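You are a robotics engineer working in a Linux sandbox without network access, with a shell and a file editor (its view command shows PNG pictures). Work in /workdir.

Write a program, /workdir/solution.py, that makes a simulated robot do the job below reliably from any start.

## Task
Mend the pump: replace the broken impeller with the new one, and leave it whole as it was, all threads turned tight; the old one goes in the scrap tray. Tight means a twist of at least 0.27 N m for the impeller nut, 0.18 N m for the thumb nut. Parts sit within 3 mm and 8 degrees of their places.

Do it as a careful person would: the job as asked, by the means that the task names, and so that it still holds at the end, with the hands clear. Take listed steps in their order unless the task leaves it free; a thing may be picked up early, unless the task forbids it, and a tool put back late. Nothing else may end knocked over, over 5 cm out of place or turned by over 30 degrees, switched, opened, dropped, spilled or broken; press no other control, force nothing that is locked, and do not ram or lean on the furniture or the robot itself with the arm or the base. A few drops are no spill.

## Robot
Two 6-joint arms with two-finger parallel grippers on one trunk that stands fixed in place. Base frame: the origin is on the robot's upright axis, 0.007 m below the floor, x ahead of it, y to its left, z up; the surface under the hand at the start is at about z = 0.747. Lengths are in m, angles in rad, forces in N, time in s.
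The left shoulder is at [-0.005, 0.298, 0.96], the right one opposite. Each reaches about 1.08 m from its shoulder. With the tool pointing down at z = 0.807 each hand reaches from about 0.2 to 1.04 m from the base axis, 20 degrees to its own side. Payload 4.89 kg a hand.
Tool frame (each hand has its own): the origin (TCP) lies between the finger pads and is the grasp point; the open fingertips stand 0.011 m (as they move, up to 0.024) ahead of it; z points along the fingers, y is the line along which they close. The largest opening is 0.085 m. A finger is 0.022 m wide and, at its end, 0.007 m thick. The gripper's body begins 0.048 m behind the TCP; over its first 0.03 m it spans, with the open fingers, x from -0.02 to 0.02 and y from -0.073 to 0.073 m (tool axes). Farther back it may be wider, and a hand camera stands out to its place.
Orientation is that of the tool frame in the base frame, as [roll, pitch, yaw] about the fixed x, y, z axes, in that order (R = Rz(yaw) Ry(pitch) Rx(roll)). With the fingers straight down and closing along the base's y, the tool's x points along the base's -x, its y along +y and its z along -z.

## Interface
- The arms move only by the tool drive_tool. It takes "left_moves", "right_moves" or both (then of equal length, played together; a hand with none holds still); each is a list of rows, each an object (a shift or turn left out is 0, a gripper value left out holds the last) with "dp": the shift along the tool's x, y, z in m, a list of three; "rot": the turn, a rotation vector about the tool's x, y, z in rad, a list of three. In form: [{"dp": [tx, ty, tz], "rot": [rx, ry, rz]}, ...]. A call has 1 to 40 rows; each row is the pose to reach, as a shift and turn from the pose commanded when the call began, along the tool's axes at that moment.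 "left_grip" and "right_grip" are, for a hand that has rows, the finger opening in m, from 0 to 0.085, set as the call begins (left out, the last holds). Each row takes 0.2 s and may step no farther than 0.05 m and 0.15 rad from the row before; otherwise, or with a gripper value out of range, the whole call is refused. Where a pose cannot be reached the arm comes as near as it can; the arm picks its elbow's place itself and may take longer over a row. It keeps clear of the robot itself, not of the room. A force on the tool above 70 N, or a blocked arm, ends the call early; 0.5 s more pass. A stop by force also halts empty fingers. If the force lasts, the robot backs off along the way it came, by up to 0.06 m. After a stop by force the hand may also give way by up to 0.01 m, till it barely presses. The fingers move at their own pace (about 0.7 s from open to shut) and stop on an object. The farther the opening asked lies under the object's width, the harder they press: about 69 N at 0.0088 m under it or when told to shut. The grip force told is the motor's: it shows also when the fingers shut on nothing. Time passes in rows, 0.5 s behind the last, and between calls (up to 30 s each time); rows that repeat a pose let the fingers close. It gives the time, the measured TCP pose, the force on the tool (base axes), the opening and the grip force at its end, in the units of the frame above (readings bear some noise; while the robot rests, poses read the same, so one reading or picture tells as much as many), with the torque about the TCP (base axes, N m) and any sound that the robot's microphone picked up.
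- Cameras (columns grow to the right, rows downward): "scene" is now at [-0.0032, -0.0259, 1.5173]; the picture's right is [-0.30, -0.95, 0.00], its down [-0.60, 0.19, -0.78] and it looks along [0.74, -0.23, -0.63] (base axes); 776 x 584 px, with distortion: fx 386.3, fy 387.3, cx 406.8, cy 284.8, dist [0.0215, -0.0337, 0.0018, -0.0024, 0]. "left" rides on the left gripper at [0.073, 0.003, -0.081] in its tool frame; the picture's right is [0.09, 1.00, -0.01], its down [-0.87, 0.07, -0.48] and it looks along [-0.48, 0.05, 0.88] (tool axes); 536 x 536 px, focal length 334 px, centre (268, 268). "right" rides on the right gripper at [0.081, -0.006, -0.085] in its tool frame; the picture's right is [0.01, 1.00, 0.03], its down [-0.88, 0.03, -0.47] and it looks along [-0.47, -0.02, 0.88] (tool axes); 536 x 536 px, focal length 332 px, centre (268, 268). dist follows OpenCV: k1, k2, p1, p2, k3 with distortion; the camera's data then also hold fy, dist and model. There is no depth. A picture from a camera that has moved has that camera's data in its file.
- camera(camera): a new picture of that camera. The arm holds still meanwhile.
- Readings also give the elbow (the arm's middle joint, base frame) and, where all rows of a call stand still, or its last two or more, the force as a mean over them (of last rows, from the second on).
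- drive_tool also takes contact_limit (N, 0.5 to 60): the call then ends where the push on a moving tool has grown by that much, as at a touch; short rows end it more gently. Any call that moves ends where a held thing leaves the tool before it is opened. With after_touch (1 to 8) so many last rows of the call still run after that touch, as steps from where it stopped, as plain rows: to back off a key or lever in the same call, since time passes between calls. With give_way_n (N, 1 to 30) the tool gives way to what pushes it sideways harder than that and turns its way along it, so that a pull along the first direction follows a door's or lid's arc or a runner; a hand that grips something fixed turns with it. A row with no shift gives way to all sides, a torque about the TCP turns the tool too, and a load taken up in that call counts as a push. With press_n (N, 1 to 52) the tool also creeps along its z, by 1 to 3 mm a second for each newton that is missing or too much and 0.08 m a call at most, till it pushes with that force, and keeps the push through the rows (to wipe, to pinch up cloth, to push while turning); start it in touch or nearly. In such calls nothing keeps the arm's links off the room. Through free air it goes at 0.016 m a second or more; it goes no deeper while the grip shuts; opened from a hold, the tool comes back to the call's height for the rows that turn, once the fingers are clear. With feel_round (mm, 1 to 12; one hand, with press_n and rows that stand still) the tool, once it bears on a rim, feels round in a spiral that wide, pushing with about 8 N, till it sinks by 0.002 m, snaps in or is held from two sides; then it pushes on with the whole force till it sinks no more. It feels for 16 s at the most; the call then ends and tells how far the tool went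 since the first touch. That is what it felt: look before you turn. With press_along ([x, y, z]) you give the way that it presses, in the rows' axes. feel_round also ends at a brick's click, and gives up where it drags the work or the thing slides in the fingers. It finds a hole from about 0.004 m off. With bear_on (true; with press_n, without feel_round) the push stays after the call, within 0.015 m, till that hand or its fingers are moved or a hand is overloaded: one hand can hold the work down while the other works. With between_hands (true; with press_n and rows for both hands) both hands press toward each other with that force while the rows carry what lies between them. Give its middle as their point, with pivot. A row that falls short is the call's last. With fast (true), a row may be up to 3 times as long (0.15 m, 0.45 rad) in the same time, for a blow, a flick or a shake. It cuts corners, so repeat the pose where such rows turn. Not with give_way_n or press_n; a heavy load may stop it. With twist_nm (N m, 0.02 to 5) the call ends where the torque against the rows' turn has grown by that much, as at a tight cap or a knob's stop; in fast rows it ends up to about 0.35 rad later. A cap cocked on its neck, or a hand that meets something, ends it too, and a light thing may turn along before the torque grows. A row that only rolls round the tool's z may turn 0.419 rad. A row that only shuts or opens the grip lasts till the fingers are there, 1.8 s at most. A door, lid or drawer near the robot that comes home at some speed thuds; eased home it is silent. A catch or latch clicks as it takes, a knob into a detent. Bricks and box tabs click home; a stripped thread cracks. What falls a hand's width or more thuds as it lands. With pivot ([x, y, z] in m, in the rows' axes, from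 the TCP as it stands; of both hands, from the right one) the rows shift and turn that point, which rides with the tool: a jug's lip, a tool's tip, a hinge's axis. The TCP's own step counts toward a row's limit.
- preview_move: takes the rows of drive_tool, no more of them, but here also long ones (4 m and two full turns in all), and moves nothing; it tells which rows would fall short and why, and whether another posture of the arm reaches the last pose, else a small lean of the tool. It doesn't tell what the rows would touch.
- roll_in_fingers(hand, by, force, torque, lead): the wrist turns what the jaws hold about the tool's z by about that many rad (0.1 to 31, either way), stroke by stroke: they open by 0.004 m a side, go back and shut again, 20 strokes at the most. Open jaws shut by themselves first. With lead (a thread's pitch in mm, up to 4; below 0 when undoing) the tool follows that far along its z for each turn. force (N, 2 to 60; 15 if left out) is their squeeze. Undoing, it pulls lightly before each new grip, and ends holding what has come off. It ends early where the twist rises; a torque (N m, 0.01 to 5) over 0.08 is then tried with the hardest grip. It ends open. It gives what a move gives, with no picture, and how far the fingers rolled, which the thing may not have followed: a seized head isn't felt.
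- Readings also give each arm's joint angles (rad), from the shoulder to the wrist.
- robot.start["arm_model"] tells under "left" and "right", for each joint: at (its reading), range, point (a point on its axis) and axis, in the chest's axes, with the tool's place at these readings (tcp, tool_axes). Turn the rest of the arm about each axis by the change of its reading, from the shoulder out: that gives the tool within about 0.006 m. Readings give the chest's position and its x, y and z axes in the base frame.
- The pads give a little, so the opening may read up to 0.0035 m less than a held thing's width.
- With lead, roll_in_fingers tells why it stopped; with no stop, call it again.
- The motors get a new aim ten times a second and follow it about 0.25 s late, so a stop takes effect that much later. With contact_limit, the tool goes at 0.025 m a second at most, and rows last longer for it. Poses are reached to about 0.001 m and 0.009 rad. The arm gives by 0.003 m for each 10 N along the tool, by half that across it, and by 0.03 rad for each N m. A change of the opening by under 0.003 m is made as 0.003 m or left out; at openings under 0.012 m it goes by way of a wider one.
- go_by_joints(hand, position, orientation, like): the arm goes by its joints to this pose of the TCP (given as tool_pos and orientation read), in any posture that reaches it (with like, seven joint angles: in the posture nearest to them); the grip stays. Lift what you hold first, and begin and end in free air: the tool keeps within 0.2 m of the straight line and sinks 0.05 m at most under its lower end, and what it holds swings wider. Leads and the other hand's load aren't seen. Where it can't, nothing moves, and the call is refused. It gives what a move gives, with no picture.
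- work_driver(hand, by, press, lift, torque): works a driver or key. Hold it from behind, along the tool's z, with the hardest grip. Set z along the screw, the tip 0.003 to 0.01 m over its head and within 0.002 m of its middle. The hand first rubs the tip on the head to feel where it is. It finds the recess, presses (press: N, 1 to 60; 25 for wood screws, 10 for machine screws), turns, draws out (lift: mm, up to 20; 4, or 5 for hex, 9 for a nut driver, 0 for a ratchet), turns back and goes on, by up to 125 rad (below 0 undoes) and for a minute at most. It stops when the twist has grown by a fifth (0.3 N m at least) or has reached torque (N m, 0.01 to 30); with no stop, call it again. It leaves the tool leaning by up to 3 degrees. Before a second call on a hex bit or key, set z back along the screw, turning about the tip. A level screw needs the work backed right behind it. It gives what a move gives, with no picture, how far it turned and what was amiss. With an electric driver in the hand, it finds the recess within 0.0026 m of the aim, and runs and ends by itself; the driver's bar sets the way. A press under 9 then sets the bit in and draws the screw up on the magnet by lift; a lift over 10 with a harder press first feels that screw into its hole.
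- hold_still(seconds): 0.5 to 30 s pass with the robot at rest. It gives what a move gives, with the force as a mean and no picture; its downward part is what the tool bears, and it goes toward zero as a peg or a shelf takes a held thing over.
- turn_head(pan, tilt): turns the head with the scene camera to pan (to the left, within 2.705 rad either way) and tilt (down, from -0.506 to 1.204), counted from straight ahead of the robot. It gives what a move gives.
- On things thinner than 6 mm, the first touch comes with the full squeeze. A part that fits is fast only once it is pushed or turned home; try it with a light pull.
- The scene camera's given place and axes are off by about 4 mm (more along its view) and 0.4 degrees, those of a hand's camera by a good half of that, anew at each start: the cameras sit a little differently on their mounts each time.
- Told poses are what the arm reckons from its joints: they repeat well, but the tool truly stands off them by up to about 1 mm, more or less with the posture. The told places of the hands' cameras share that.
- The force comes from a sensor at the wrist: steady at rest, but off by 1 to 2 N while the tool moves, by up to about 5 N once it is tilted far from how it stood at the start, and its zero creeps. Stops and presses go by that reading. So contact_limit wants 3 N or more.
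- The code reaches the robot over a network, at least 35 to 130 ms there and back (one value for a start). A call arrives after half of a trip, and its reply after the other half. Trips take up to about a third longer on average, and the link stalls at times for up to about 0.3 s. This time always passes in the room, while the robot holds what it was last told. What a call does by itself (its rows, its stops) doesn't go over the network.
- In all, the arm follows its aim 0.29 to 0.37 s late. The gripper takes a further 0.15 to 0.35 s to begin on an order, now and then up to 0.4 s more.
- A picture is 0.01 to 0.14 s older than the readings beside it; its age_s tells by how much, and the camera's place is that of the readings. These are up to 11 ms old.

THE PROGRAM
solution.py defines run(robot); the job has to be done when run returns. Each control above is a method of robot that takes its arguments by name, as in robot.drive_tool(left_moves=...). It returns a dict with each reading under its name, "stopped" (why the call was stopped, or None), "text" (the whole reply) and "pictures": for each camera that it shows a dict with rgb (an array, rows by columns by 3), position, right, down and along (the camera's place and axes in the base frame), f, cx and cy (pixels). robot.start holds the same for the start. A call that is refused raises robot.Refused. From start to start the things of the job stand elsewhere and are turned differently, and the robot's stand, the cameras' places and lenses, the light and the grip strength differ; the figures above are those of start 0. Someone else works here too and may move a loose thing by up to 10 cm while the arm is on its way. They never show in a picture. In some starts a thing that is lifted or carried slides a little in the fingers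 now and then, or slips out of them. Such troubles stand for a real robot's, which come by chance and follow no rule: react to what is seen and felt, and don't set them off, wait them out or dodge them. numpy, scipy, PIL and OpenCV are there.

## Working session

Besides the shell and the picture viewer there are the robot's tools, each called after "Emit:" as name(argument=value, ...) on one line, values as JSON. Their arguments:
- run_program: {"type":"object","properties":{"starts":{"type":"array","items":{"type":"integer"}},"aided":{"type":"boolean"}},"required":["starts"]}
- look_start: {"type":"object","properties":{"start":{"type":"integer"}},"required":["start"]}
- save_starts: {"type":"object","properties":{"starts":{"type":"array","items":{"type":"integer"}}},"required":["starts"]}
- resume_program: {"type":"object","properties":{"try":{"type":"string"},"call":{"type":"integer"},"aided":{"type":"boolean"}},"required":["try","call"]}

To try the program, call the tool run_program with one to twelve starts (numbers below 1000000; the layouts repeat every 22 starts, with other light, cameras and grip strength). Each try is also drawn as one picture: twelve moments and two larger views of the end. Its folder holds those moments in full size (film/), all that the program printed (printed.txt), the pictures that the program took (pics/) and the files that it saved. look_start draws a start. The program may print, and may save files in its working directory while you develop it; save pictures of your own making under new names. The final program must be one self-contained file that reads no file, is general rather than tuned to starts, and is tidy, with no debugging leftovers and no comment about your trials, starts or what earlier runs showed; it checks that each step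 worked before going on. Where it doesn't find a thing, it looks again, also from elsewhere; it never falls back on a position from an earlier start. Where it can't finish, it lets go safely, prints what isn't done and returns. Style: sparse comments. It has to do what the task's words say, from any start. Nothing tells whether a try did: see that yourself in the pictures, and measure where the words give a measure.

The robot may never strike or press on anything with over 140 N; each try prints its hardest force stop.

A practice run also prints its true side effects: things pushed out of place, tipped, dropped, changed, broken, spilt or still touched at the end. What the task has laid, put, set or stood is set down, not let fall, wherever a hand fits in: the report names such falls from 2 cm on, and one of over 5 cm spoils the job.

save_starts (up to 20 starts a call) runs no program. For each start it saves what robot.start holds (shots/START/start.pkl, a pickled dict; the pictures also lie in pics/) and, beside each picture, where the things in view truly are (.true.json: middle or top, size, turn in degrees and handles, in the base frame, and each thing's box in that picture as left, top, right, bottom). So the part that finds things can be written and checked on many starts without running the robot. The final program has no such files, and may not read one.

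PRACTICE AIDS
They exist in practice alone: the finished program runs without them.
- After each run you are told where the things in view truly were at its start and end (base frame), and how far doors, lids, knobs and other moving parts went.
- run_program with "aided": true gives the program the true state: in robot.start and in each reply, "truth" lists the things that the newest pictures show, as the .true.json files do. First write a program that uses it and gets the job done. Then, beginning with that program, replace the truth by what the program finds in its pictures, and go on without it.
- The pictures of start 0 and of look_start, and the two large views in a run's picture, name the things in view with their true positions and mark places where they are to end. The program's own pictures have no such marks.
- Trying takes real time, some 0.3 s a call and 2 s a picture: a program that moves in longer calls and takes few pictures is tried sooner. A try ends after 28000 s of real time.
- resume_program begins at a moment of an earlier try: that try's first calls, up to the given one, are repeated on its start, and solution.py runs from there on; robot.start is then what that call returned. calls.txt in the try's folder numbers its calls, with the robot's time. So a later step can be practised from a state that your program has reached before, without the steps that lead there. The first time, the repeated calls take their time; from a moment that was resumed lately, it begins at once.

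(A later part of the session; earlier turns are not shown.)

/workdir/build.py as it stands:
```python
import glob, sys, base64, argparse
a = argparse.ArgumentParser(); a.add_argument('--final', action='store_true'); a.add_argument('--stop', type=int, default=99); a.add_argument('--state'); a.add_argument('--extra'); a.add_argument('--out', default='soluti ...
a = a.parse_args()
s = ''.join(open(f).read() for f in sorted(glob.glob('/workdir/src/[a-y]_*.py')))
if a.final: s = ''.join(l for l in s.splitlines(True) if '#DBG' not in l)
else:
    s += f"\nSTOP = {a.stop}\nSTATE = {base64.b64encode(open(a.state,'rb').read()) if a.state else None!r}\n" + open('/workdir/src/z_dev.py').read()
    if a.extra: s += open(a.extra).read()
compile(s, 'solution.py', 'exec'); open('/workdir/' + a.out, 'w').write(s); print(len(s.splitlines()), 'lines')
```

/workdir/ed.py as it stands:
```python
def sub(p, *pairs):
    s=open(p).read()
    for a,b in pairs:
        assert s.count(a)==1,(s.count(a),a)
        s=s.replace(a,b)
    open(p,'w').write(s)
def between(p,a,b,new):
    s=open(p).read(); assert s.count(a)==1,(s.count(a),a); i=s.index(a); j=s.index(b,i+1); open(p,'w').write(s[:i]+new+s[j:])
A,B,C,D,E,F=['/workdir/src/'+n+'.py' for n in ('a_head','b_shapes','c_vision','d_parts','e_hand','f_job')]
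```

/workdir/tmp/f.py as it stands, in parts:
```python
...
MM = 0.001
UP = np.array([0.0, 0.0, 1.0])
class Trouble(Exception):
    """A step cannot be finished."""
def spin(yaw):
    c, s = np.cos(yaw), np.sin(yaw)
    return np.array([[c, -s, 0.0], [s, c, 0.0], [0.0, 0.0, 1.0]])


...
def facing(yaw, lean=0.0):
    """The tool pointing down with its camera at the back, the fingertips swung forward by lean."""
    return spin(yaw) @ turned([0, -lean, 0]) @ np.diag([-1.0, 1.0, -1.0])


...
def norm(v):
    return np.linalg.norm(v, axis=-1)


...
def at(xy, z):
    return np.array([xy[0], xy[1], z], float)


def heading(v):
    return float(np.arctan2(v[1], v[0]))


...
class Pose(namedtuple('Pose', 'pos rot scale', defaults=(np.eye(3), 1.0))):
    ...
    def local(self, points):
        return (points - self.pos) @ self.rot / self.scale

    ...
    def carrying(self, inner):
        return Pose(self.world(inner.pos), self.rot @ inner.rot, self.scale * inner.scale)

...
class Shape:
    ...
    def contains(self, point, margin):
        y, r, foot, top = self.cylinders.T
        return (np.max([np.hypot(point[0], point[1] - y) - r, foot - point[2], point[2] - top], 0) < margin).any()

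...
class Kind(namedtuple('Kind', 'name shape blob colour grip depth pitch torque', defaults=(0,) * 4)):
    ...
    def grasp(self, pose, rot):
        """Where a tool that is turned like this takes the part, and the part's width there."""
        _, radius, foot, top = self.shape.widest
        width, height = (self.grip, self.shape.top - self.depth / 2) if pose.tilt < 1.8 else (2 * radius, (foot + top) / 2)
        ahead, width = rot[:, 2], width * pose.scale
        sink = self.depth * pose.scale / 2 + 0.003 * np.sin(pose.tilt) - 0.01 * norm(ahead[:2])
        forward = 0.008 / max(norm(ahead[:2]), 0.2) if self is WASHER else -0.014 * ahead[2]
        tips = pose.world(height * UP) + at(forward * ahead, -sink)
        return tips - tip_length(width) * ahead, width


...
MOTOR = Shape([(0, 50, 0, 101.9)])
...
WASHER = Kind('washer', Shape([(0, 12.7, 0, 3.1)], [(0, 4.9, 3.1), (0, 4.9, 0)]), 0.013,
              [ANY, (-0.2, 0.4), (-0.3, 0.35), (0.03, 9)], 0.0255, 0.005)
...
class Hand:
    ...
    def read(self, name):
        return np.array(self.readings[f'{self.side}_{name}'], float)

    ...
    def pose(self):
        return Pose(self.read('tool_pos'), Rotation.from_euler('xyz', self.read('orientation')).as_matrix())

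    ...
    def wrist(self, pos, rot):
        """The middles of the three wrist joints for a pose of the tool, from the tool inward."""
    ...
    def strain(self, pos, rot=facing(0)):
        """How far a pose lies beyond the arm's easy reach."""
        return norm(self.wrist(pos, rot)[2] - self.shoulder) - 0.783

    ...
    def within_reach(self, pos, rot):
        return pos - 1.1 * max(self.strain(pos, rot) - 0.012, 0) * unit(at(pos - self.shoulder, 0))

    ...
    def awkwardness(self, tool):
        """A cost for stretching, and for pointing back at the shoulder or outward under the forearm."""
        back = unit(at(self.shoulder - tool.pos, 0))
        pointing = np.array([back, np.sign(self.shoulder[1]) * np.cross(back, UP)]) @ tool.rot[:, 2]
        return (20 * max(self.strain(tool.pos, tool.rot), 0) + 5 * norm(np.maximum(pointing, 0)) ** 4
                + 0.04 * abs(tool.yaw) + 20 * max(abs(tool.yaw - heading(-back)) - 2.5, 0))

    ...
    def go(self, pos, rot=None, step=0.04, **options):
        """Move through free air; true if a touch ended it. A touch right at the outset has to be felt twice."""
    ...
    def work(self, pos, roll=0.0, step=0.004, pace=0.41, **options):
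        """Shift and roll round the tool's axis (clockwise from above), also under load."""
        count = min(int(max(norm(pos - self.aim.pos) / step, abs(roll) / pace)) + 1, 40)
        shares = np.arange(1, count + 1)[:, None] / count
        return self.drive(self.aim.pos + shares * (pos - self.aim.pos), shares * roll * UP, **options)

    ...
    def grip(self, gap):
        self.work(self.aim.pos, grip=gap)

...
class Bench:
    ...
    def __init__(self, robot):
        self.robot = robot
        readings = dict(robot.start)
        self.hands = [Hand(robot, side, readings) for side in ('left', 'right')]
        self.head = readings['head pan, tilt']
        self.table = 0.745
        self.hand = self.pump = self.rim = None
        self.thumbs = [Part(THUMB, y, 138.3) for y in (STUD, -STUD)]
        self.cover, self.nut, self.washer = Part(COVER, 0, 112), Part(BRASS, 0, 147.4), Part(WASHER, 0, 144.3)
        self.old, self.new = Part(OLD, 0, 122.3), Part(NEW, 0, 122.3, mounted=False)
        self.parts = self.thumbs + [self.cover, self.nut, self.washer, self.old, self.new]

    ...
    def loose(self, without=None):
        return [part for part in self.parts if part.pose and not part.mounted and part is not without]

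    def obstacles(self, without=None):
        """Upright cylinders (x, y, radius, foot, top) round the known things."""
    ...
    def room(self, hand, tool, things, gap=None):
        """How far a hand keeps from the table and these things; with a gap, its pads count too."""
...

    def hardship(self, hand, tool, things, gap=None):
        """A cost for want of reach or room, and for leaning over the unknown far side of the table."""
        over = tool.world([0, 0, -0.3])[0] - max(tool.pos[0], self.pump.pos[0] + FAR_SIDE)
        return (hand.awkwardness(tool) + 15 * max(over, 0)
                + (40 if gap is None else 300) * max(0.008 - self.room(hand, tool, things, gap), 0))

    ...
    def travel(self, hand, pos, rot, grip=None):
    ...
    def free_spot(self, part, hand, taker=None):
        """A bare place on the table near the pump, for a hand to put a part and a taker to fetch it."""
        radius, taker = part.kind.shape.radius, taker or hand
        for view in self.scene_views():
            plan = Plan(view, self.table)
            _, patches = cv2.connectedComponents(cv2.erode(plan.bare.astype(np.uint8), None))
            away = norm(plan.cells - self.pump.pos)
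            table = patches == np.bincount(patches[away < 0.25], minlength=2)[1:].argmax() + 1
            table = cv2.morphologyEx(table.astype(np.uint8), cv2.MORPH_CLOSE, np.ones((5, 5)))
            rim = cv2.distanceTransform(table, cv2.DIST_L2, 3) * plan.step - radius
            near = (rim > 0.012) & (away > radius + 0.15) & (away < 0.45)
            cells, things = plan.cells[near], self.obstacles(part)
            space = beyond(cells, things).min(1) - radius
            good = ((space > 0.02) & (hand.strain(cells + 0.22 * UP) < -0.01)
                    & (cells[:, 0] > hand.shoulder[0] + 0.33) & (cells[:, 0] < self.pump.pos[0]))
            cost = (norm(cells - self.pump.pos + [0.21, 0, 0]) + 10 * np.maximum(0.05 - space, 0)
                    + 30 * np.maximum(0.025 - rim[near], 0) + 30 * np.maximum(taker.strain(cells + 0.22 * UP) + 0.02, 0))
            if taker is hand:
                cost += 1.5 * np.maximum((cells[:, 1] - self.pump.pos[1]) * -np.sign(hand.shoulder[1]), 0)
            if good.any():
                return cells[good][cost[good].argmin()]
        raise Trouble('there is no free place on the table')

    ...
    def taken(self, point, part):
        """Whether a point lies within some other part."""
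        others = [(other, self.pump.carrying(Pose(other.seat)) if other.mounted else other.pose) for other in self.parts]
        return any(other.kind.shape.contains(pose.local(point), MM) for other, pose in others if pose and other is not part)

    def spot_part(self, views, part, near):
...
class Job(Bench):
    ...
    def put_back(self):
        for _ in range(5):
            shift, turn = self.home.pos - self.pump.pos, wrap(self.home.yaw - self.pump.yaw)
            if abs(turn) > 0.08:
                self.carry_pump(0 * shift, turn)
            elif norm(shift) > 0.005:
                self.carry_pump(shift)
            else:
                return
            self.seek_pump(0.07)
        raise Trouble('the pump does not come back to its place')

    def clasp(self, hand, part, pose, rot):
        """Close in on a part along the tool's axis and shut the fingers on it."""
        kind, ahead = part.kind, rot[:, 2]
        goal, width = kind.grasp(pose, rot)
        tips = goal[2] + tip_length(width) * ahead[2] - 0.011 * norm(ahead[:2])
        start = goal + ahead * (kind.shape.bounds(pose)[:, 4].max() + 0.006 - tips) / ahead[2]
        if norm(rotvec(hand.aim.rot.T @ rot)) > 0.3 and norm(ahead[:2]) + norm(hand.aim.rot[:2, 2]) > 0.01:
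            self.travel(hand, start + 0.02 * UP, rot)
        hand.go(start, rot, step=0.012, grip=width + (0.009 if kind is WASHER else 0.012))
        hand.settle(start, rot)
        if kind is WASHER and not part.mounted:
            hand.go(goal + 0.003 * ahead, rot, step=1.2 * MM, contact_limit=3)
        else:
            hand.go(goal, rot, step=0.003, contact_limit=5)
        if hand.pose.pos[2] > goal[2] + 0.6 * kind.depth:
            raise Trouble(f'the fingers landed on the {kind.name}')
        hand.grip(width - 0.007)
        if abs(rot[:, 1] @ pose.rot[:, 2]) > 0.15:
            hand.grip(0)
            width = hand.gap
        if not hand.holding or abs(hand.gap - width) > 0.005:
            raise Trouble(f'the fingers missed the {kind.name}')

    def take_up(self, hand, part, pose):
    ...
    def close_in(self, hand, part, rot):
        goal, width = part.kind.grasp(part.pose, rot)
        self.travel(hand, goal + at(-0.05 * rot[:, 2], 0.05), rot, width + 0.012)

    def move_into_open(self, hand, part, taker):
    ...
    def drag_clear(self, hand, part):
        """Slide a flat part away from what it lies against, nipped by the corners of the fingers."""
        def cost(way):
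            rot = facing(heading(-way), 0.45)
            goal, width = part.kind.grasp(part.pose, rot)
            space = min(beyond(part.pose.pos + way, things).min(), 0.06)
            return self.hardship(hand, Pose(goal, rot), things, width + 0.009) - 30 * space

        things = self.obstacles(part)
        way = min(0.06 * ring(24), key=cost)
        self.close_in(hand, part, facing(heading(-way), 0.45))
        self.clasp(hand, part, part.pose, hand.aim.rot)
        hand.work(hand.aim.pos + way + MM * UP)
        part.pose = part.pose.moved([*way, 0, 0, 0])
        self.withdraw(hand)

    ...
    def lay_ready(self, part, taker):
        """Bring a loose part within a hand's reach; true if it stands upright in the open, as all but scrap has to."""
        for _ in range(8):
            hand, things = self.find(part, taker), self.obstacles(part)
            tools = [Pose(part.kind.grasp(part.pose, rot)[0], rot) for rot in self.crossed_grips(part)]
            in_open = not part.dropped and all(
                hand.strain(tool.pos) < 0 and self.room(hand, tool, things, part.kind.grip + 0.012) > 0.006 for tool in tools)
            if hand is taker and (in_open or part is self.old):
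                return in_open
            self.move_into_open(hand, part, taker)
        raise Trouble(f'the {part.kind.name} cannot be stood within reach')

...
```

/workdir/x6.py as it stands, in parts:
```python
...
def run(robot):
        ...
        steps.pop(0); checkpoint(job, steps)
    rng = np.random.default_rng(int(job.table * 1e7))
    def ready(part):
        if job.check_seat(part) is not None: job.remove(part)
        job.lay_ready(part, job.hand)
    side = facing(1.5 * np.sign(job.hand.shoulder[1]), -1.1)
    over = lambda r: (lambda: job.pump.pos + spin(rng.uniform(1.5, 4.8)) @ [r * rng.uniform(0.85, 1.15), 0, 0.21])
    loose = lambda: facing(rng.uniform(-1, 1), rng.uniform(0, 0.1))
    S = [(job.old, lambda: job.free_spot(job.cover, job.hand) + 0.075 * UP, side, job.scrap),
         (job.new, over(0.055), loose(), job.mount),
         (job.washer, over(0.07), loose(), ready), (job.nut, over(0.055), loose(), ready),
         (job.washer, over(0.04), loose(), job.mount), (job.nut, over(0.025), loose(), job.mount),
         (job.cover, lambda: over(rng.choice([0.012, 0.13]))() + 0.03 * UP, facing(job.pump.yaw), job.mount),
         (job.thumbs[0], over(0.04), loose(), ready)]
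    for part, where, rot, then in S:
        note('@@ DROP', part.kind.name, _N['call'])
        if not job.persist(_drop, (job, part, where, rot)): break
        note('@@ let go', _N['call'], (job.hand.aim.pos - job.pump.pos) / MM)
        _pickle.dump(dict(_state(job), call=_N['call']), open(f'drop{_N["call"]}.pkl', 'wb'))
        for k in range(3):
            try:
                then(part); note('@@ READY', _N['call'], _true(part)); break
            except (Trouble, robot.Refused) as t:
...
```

```bash
cd /workdir && python3 - <<'E'
from ed import *
sub(D,("forward = 0.008 / max(norm(ahead[:2]), 0.2) if self is WASHER else -0.014 * ahead[2]","forward = -ahead[2] * (0.0295 if self is WASHER else 0.014)"))
sub(E,('''"""A cost for stretching, and for pointing back at the shoulder or outward under the forearm."""''','''"""A cost for stretching or folding up, and for pointing at the shoulder or outward under the forearm."""'''),
("""                + 0.04 * abs(tool.yaw) + 20 * max(abs(tool.yaw - heading(-back)) - 2.5, 0))""",
"""                + 20 * max(0.28 - (self.wrist(tool.pos, tool.rot)[2] - self.shoulder)[0], 0)
                + 0.04 * abs(tool.yaw) + 20 * max(abs(tool.yaw - heading(-back)) - 2.5, 0))"""))
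sub(F,
("hand.shoulder[0] + 0.33)","hand.shoulder[0] + 0.38)"),
("        self.hand = self.pump = self.rim = None\n","        self.hand = self.pump = self.rim = None\n        self.misses = []\n"),
("""    def hardship(self, hand, tool, things, gap=None):
        \"\"\"A cost for want of reach or room, and for leaning over the unknown far side of the table.\"\"\"
""","""    def missed(self, tool):
        \"\"\"How often a grip like this one has failed.\"\"\"
        return sum(norm(miss.pos - tool.pos) < 0.02 and abs(miss.rot[:, 1] @ tool.rot[:, 1]) > 0.8
                   and miss.rot[:, 2] @ tool.rot[:, 2] > 0.95 for miss in self.misses)

    def hardship(self, hand, tool, things, gap=None):
        \"\"\"A cost for want of reach or room, for failed grips, and for leaning over the far side of the table.\"\"\"
"""),
("        return (hand.awkwardness(tool) + 15 * max(over, 0)\n","        return (hand.awkwardness(tool) + 15 * max(over, 0) + (gap is not None) * self.missed(tool)\n"),
("""        if hand.pose.pos[2] > goal[2] + 0.6 * kind.depth:
            raise Trouble(f'the fingers landed on the {kind.name}')
        hand.grip(width - 0.007)
        if abs(rot[:, 1] @ pose.rot[:, 2]) > 0.15:
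            hand.grip(0)
            width = hand.gap
        if not hand.holding or abs(hand.gap - width) > 0.005:
            raise Trouble(f'the fingers missed the {kind.name}')
""","""        landed, slanting = hand.pose.pos[2] > goal[2] + 0.6 * kind.depth, abs(rot[:, 1] @ pose.rot[:, 2]) > 0.15
        if not landed:
            hand.grip(0 if slanting else width - 0.007)
        if not hand.holding or abs(hand.gap - width) > 0.005 and not slanting:
            self.misses.append(Pose(goal, rot))
            raise Trouble(f"the fingers {'did not get down to' if landed else 'missed'} the {kind.name}")
"""),
("""            in_open = not part.dropped and all(
                hand.strain(tool.pos) < 0 and self.room(hand, tool, things, part.kind.grip + 0.012) > 0.006 for tool in tools)
""","""            in_open = not part.dropped and all(self.room(hand, tool, things, part.kind.grip + 0.012) > 0.006
                                               and hand.strain(tool.pos) < 0 and self.missed(tool) < 2 for tool in tools)
"""),
("""        self.travel(hand, goal + at(-0.05 * rot[:, 2], 0.05), rot, width + 0.012)
""","""        near = goal + at(-0.05 * rot[:, 2], 0.05)
        tight = self.room(hand, Pose(goal, rot), self.obstacles(part), width + 0.012) < 0.006
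        self.travel(hand, hand.within_reach(near + 0.08 * tight * UP, rot), rot, width + 0.012)
        if tight and (hand.go(near, step=0.005, contact_limit=8)
                      or hand.go(goal - 0.03 * rot[:, 2], step=0.005, contact_limit=8)):
            self.misses.append(Pose(goal, rot))
            raise Trouble(f'the way to the {part.kind.name} is blocked')
"""),
("""        \"\"\"Whether a point lies within some other part.\"\"\"
        others = [(other, self.pump.carrying(Pose(other.seat)) if other.mounted else other.pose) for other in self.parts]
        return any(other.kind.shape.contains(pose.local(point), MM) for other, pose in others if pose and other is not part)
""","""        \"\"\"Whether a point lies within the motor or some other part.\"\"\"
        bodies = [(other.kind.shape, self.pump.carrying(Pose(other.seat)) if other.mounted else other.pose)
                  for other in self.parts if other is not part] + [(MOTOR, self.pump)]
        return any(shape.contains(pose.local(point), MM) for shape, pose in bodies if pose)
"""),
("        for _ in range(5):\n            try:\n                step(*arguments)","        for _ in range(7):\n            try:\n                step(*arguments)"),
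("        hand.work(hand.aim.pos + way + MM * UP)\n","        hand.work(hand.within_reach(hand.aim.pos + way + MM * UP, hand.aim.rot))\n"),
("            return self.hardship(hand, Pose(goal, rot), things, width + 0.009) - 30 * space\n","            return (self.hardship(hand, Pose(goal, rot), things, width + 0.009)\n                    + hand.awkwardness(Pose(goal + way, rot)) - 30 * space)\n"),
)
E
python3 build.py --final --out tmp/f.py && python3 chk.py tmp/f.py | grep -v 'unused local'
python3 - <<'E'
s=open('/workdir/x6.py').read()
a=s.index("    S = [(job.old"); b=s.index("    for part, where, rot, then in S")
s=s[:a]+'''    S = [(job.washer, lambda: job.pump.pos + spin(rng.uniform(2.6, 3.9)) @ [0.078, 0, 0.19], facing(0), ready),
         (job.washer, lambda: job.pump.pos + spin(rng.uniform(2.6, 3.9)) @ [0.076, 0, 0.19], facing(0), ready),
         (job.nut, lambda: job.pump.pos + spin(rng.uniform(2.6, 3.9)) @ [0.072, 0, 0.19], facing(0), ready),
         (job.washer, lambda: job.pump.pos + spin(rng.uniform(-2, 2)) @ [0.095, 0, 0.19], facing(0), ready),
         (job.thumbs[0], over(0.05), loose(), ready)]
'''+s[b:]
open('/workdir/x8.py','w').write(s)
E
python3 build.py --extra x8.py
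```

```text
1556 lines
unused globals {'run', 'side'}
unused methods/attrs set()
unknown self attrs {'_replace', 'blob', 'scale', 'depth', 'colour', 'pitch', 'name', 'shape'}
1681 lines
```

Emit:
run_program(starts=[72,77,78,80], aided=true)

```text
start 72: the program ran to its end; ended at 865 s after 488 calls; force stops 0; side effects: the hand isn't clear of sp body; picture: runs/034_start72/film.png
truly, at the start (base frame, m): spare sump pump middle [0.759, -0.121, 0.819], turned -100.0 degrees; new impeller middle [0.719, -0.348, 0.756], turned -6.0 degrees; intake cover middle [0.75, -0.12, 0.875], turned -100.0 degrees; impeller nut middle [0.75, -0.12, 0.888], turned -100.0 degrees; thumb nut middle [0.761, -0.063, 0.884], turned 95.0 degrees; thumb nut middle [0.74, -0.176, 0.884], turned 120.0 degrees; scrap top [0.844, 0.173, 0.75], turned -93.0 degrees; sump pump leaflet middle [0.911, -0.403, 0.877], turned -102.0 degrees
truly, at the end (base frame, m): spare sump pump middle [0.76, -0.115, 0.819], turned -98.0 degrees; new impeller middle [0.719, -0.348, 0.756], turned -6.0 degrees; impeller washer middle [0.829, -0.064, 0.747], turned -55.0 degrees; intake cover middle [0.501, -0.315, 0.771], turned -104.0 degrees; impeller nut middle [0.491, -0.172, 0.751], turned -41.0 degrees; thumb nut middle [0.539, -0.119, 0.754], turned 80.0 degrees; thumb nut middle [0.555, -0.192, 0.754], turned 111.0 degrees; broken impeller middle [0.751, -0.113, 0.87], turned -86.0 degrees; scrap top [0.844, 0.173, 0.75], turned -93.0 degrees; scrap tray middle [0.844, 0.173, 0.759], turned -93.0 degrees; sump pump leaflet middle [0.911, -0.403, 0.877], turned -102.0 degrees

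start 77: the program ran to its end; ended at 655 s after 399 calls; force stops 0; side effects: the hand isn't clear of sp body; picture: runs/034_start77/film.png
truly, at the start (base frame, m): spare sump pump middle [0.658, -0.206, 0.818], turned -102.0 degrees; new impeller middle [0.615, -0.441, 0.75], turned -18.0 degrees; intake cover middle [0.649, -0.204, 0.877], turned -102.0 degrees; impeller nut middle [0.649, -0.204, 0.893], turned 135.0 degrees; thumb nut middle [0.661, -0.143, 0.885], turned -102.0 degrees; thumb nut middle [0.636, -0.264, 0.886], turned 8.0 degrees; scrap top [0.765, 0.02, 0.742], turned -72.0 degrees; sump pump leaflet middle [0.842, -0.519, 0.87], turned -111.0 degrees
truly, at the end (base frame, m): spare sump pump middle [0.658, -0.206, 0.818], turned -101.0 degrees; impeller washer middle [0.588, -0.244, 0.74], turned 110.0 degrees; intake cover middle [0.442, -0.416, 0.765], turned -107.0 degrees; impeller nut middle [0.523, -0.307, 0.745], turned -145.0 degrees; thumb nut middle [0.442, -0.205, 0.748], turned -87.0 degrees; thumb nut middle [0.442, -0.281, 0.748], turned 23.0 degrees; broken impeller middle [0.649, -0.204, 0.871], turned -101.0 degrees; scrap top [0.765, 0.02, 0.742], turned -72.0 degrees; scrap tray middle [0.765, 0.02, 0.751], turned -72.0 degrees; sump pump leaflet middle [0.842, -0.519, 0.87], turned -111.0 degrees

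start 78: the program ran to its end; ended at 1023 s after 524 calls; force stops 0; side effects: none; picture: runs/034_start78/film.png
truly, at the start (base frame, m): spare sump pump middle [0.721, 0.025, 0.815], turned -91.0 degrees; new impeller middle [0.716, -0.205, 0.747], turned 3.0 degrees; intake cover middle [0.711, 0.025, 0.874], turned -91.0 degrees; impeller nut middle [0.711, 0.025, 0.89], turned 46.0 degrees; thumb nut middle [0.712, 0.087, 0.883], turned -1.0 degrees; thumb nut middle [0.71, -0.037, 0.883], turned -91.0 degrees; scrap top [0.766, 0.324, 0.74], turned -108.0 degrees; scrap tray middle [0.766, 0.324, 0.749], turned -108.0 degrees
truly, at the end (base frame, m): spare sump pump middle [0.722, 0.025, 0.815], turned -92.0 degrees; new impeller middle [0.716, -0.205, 0.747], turned 3.0 degrees; impeller washer middle [0.794, -0.021, 0.737], turned 55.0 degrees; intake cover middle [0.502, 0.207, 0.762], turned -89.0 degrees; impeller nut middle [0.444, 0.072, 0.742], turned 97.0 degrees; thumb nut middle [0.502, 0.024, 0.745], turned 14.0 degrees; thumb nut middle [0.55, 0.081, 0.745], turned -66.0 degrees; broken impeller middle [0.712, 0.025, 0.869], turned -92.0 degrees; sump pump leaflet middle [0.874, -0.313, 0.868], turned -90.0 degrees

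start 80: the program ran to its end; ended at 781 s after 473 calls; force stops 0; side effects: none; picture: runs/034_start80/film.png
truly, at the start (base frame, m): spare sump pump middle [0.704, -0.061, 0.813], turned -88.0 degrees; new impeller middle [0.74, -0.252, 0.747], turned -82.0 degrees; intake cover middle [0.694, -0.062, 0.87], turned -88.0 degrees; impeller nut middle [0.694, -0.062, 0.884], turned -88.0 degrees; thumb nut middle [0.692, -0.001, 0.879], turned -4.0 degrees; thumb nut middle [0.696, -0.122, 0.88], turned -132.0 degrees; scrap top [0.759, 0.218, 0.74], turned -118.0 degrees; scrap tray middle [0.759, 0.218, 0.749], turned -118.0 degrees
truly, at the end (base frame, m): spare sump pump middle [0.705, -0.061, 0.813], turned -87.0 degrees; new impeller middle [0.74, -0.252, 0.747], turned -82.0 degrees; impeller washer middle [0.44, 0.001, 0.737], turned -114.0 degrees; intake cover middle [0.492, -0.242, 0.762], turned -88.0 degrees; impeller nut middle [0.625, -0.041, 0.742], turned -36.0 degrees; thumb nut middle [0.484, -0.061, 0.745], turned -4.0 degrees; thumb nut middle [0.534, -0.183, 0.745], turned -95.0 degrees; broken impeller middle [0.696, -0.061, 0.865], turned -87.0 degrees; scrap top [0.759, 0.218, 0.74], turned -118.0 degrees; scrap tray middle [0.759, 0.218, 0.749], turned -118.0 degrees; sump pump leaflet middle [0.893, -0.341, 0.863], turned -88.0 degrees
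```

```bash
cd /workdir && python3 dr.py '034_*' | cut -c1-600
```

```text
== 034_start72

washer 262: 266[0,97,99|0,0,-0] thud276 286[0,100,106|0,1,-2] 291[0,92,91|0,1,-2] way(9.7,0.0,0.00,0.00) 308[0,91,88|0,0,-1] READY
washer 308: 314[0,94,93|0,0,-2] thud324 334[0,99,105|0,0,-3] 339[0,95,98|0,1,-1] way(8.6,0.0,0.00,0.00) 357[0,91,89|0,1,-0] READY
impeller nut 357: 363[0,99,108|0,1,-1] thud374 383[180,91,141] 388[179,85,121] way(2.0,0.1,0.50,-1.00) 412[17,100,102|0,3,-8] 417[0,98,106|0,1,-2] READY
washer 417: 423[0,93,92|0,0,-2] thud430 442[0,95,96|0,1,2] 447[0,95,97|0,0,-1] way(4.9,-2.1,0.00,0.00) <451 the right arm fell short> 465[0,96,99|0,0,-1] way(5.7,-2.1,0.00,0.00) <469 the way to the washer is blocked> 483[0,95,96|0,0,-1] way(5.7,-2.1,0.00,0.00) <487 the way to the washer is blocked>
== 034_start77

washer 235: 239[0,96,98|0,1,-0] thud250 260[0,100,106|0,0,-2] 265[1,96,99|0,0,-1] way(6.3,0.0,0.00,0.00) 282[0,98,101|0,0,-1] 288[0,95,97|0,0,-1] way(0.0,0.0,0.00,0.00) 308[0,95,97|0,1,-1] READY
washer 308: 314[0,95,96|0,0,-2] thud322 332[0,97,101|180,0,2] 337[0,97,100|180,1,-1] way(11.2,0.0,0.00,0.00) <348 the fingers did not get down to the washer> 362[0,95,97|180,0,-1] way(11.2,0.0,0.00,0.00) <373 the fingers did not get down to the washer> 387[0,93,93|180,0,-1] way(11.2,0.0,0.00,0.00) <398 the fingers did not get down to the washer>
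== 034_start78

washer 257: 261[0,83,73|0,2,2] thud270 280[0,96,98|0,1,-0] 285[0,94,95|0,0,-0] way(7.1,0.0,0.00,0.00) 303[0,91,88|0,1,2] READY
washer 303: 309[0,89,84|0,0,0] thud320 330[0,100,105|180,1,-1] 335[2,91,89|180,1,1] way(0.0,0.0,0.00,0.00) 354[0,86,79] READY
impeller nut 354: 360[0,99,109] thud371 381[25,39,0] 385[48,28,0] 392[2,99,109] 397[0,97,103] way(0.6,-0.3,0.25,0.25) 417[0,97,106] READY
washer 417: 422[0,86,80] thud431 443[0,100,106|180,1,-1] 448[22,76,0|180,105,-17] 453[34,49,0|180,193,1] 462[45,0,0] 470[47,25,0|180,79,4] 474[45,0,0] 479[0,100,106|180,1,-0] 484[160,63,0|180,106,-17] 489[24,50,0|180,194,-0] 494[12,71,35] 499[40,48,0] 504[56,59,0] 508[0,90,88|180,1,3] 513[23,65,0|180,118,-35] 518[0,86,80|180,3,11] 523[11,68,0|180,95,11] <523 the washer is nowhere to be seen>
== 034_start80

washer 232: 236[0,94,93|0,1,0] thud244 254[0,99,104|0,1,-0] 259[1,97,100|0,0,1] way(9.5,0.0,0.00,0.00) 279[0,95,96|0,0,0] way(0.0,0.0,0.00,0.00) 298[0,94,93|0,1,2] READY
washer 298: 304[0,97,100|0,1,2] thud312 322[2,99,103|0,0,1] 327[0,96,100|0,0,0] way(10.1,0.0,0.00,0.00) <337 the fingers did not get down to the washer> 351[0,96,98|0,1,1] way(10.0,0.0,0.00,0.00) <358 the fingers did not get down to the washer> 372[0,96,98|0,0,0] way(9.9,0.0,0.00,0.00) 389[0,97,100|0,1,1] way(0.0,0.3,0.00,0.00) 411[0,93,93|0,1,1] READY
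impeller nut 411: 417[0,100,111|0,0,0] thud428 <441 the fingers missed the impeller nut> <455 the fingers missed the impeller nut> <472 the fingers missed the impeller nut>
```

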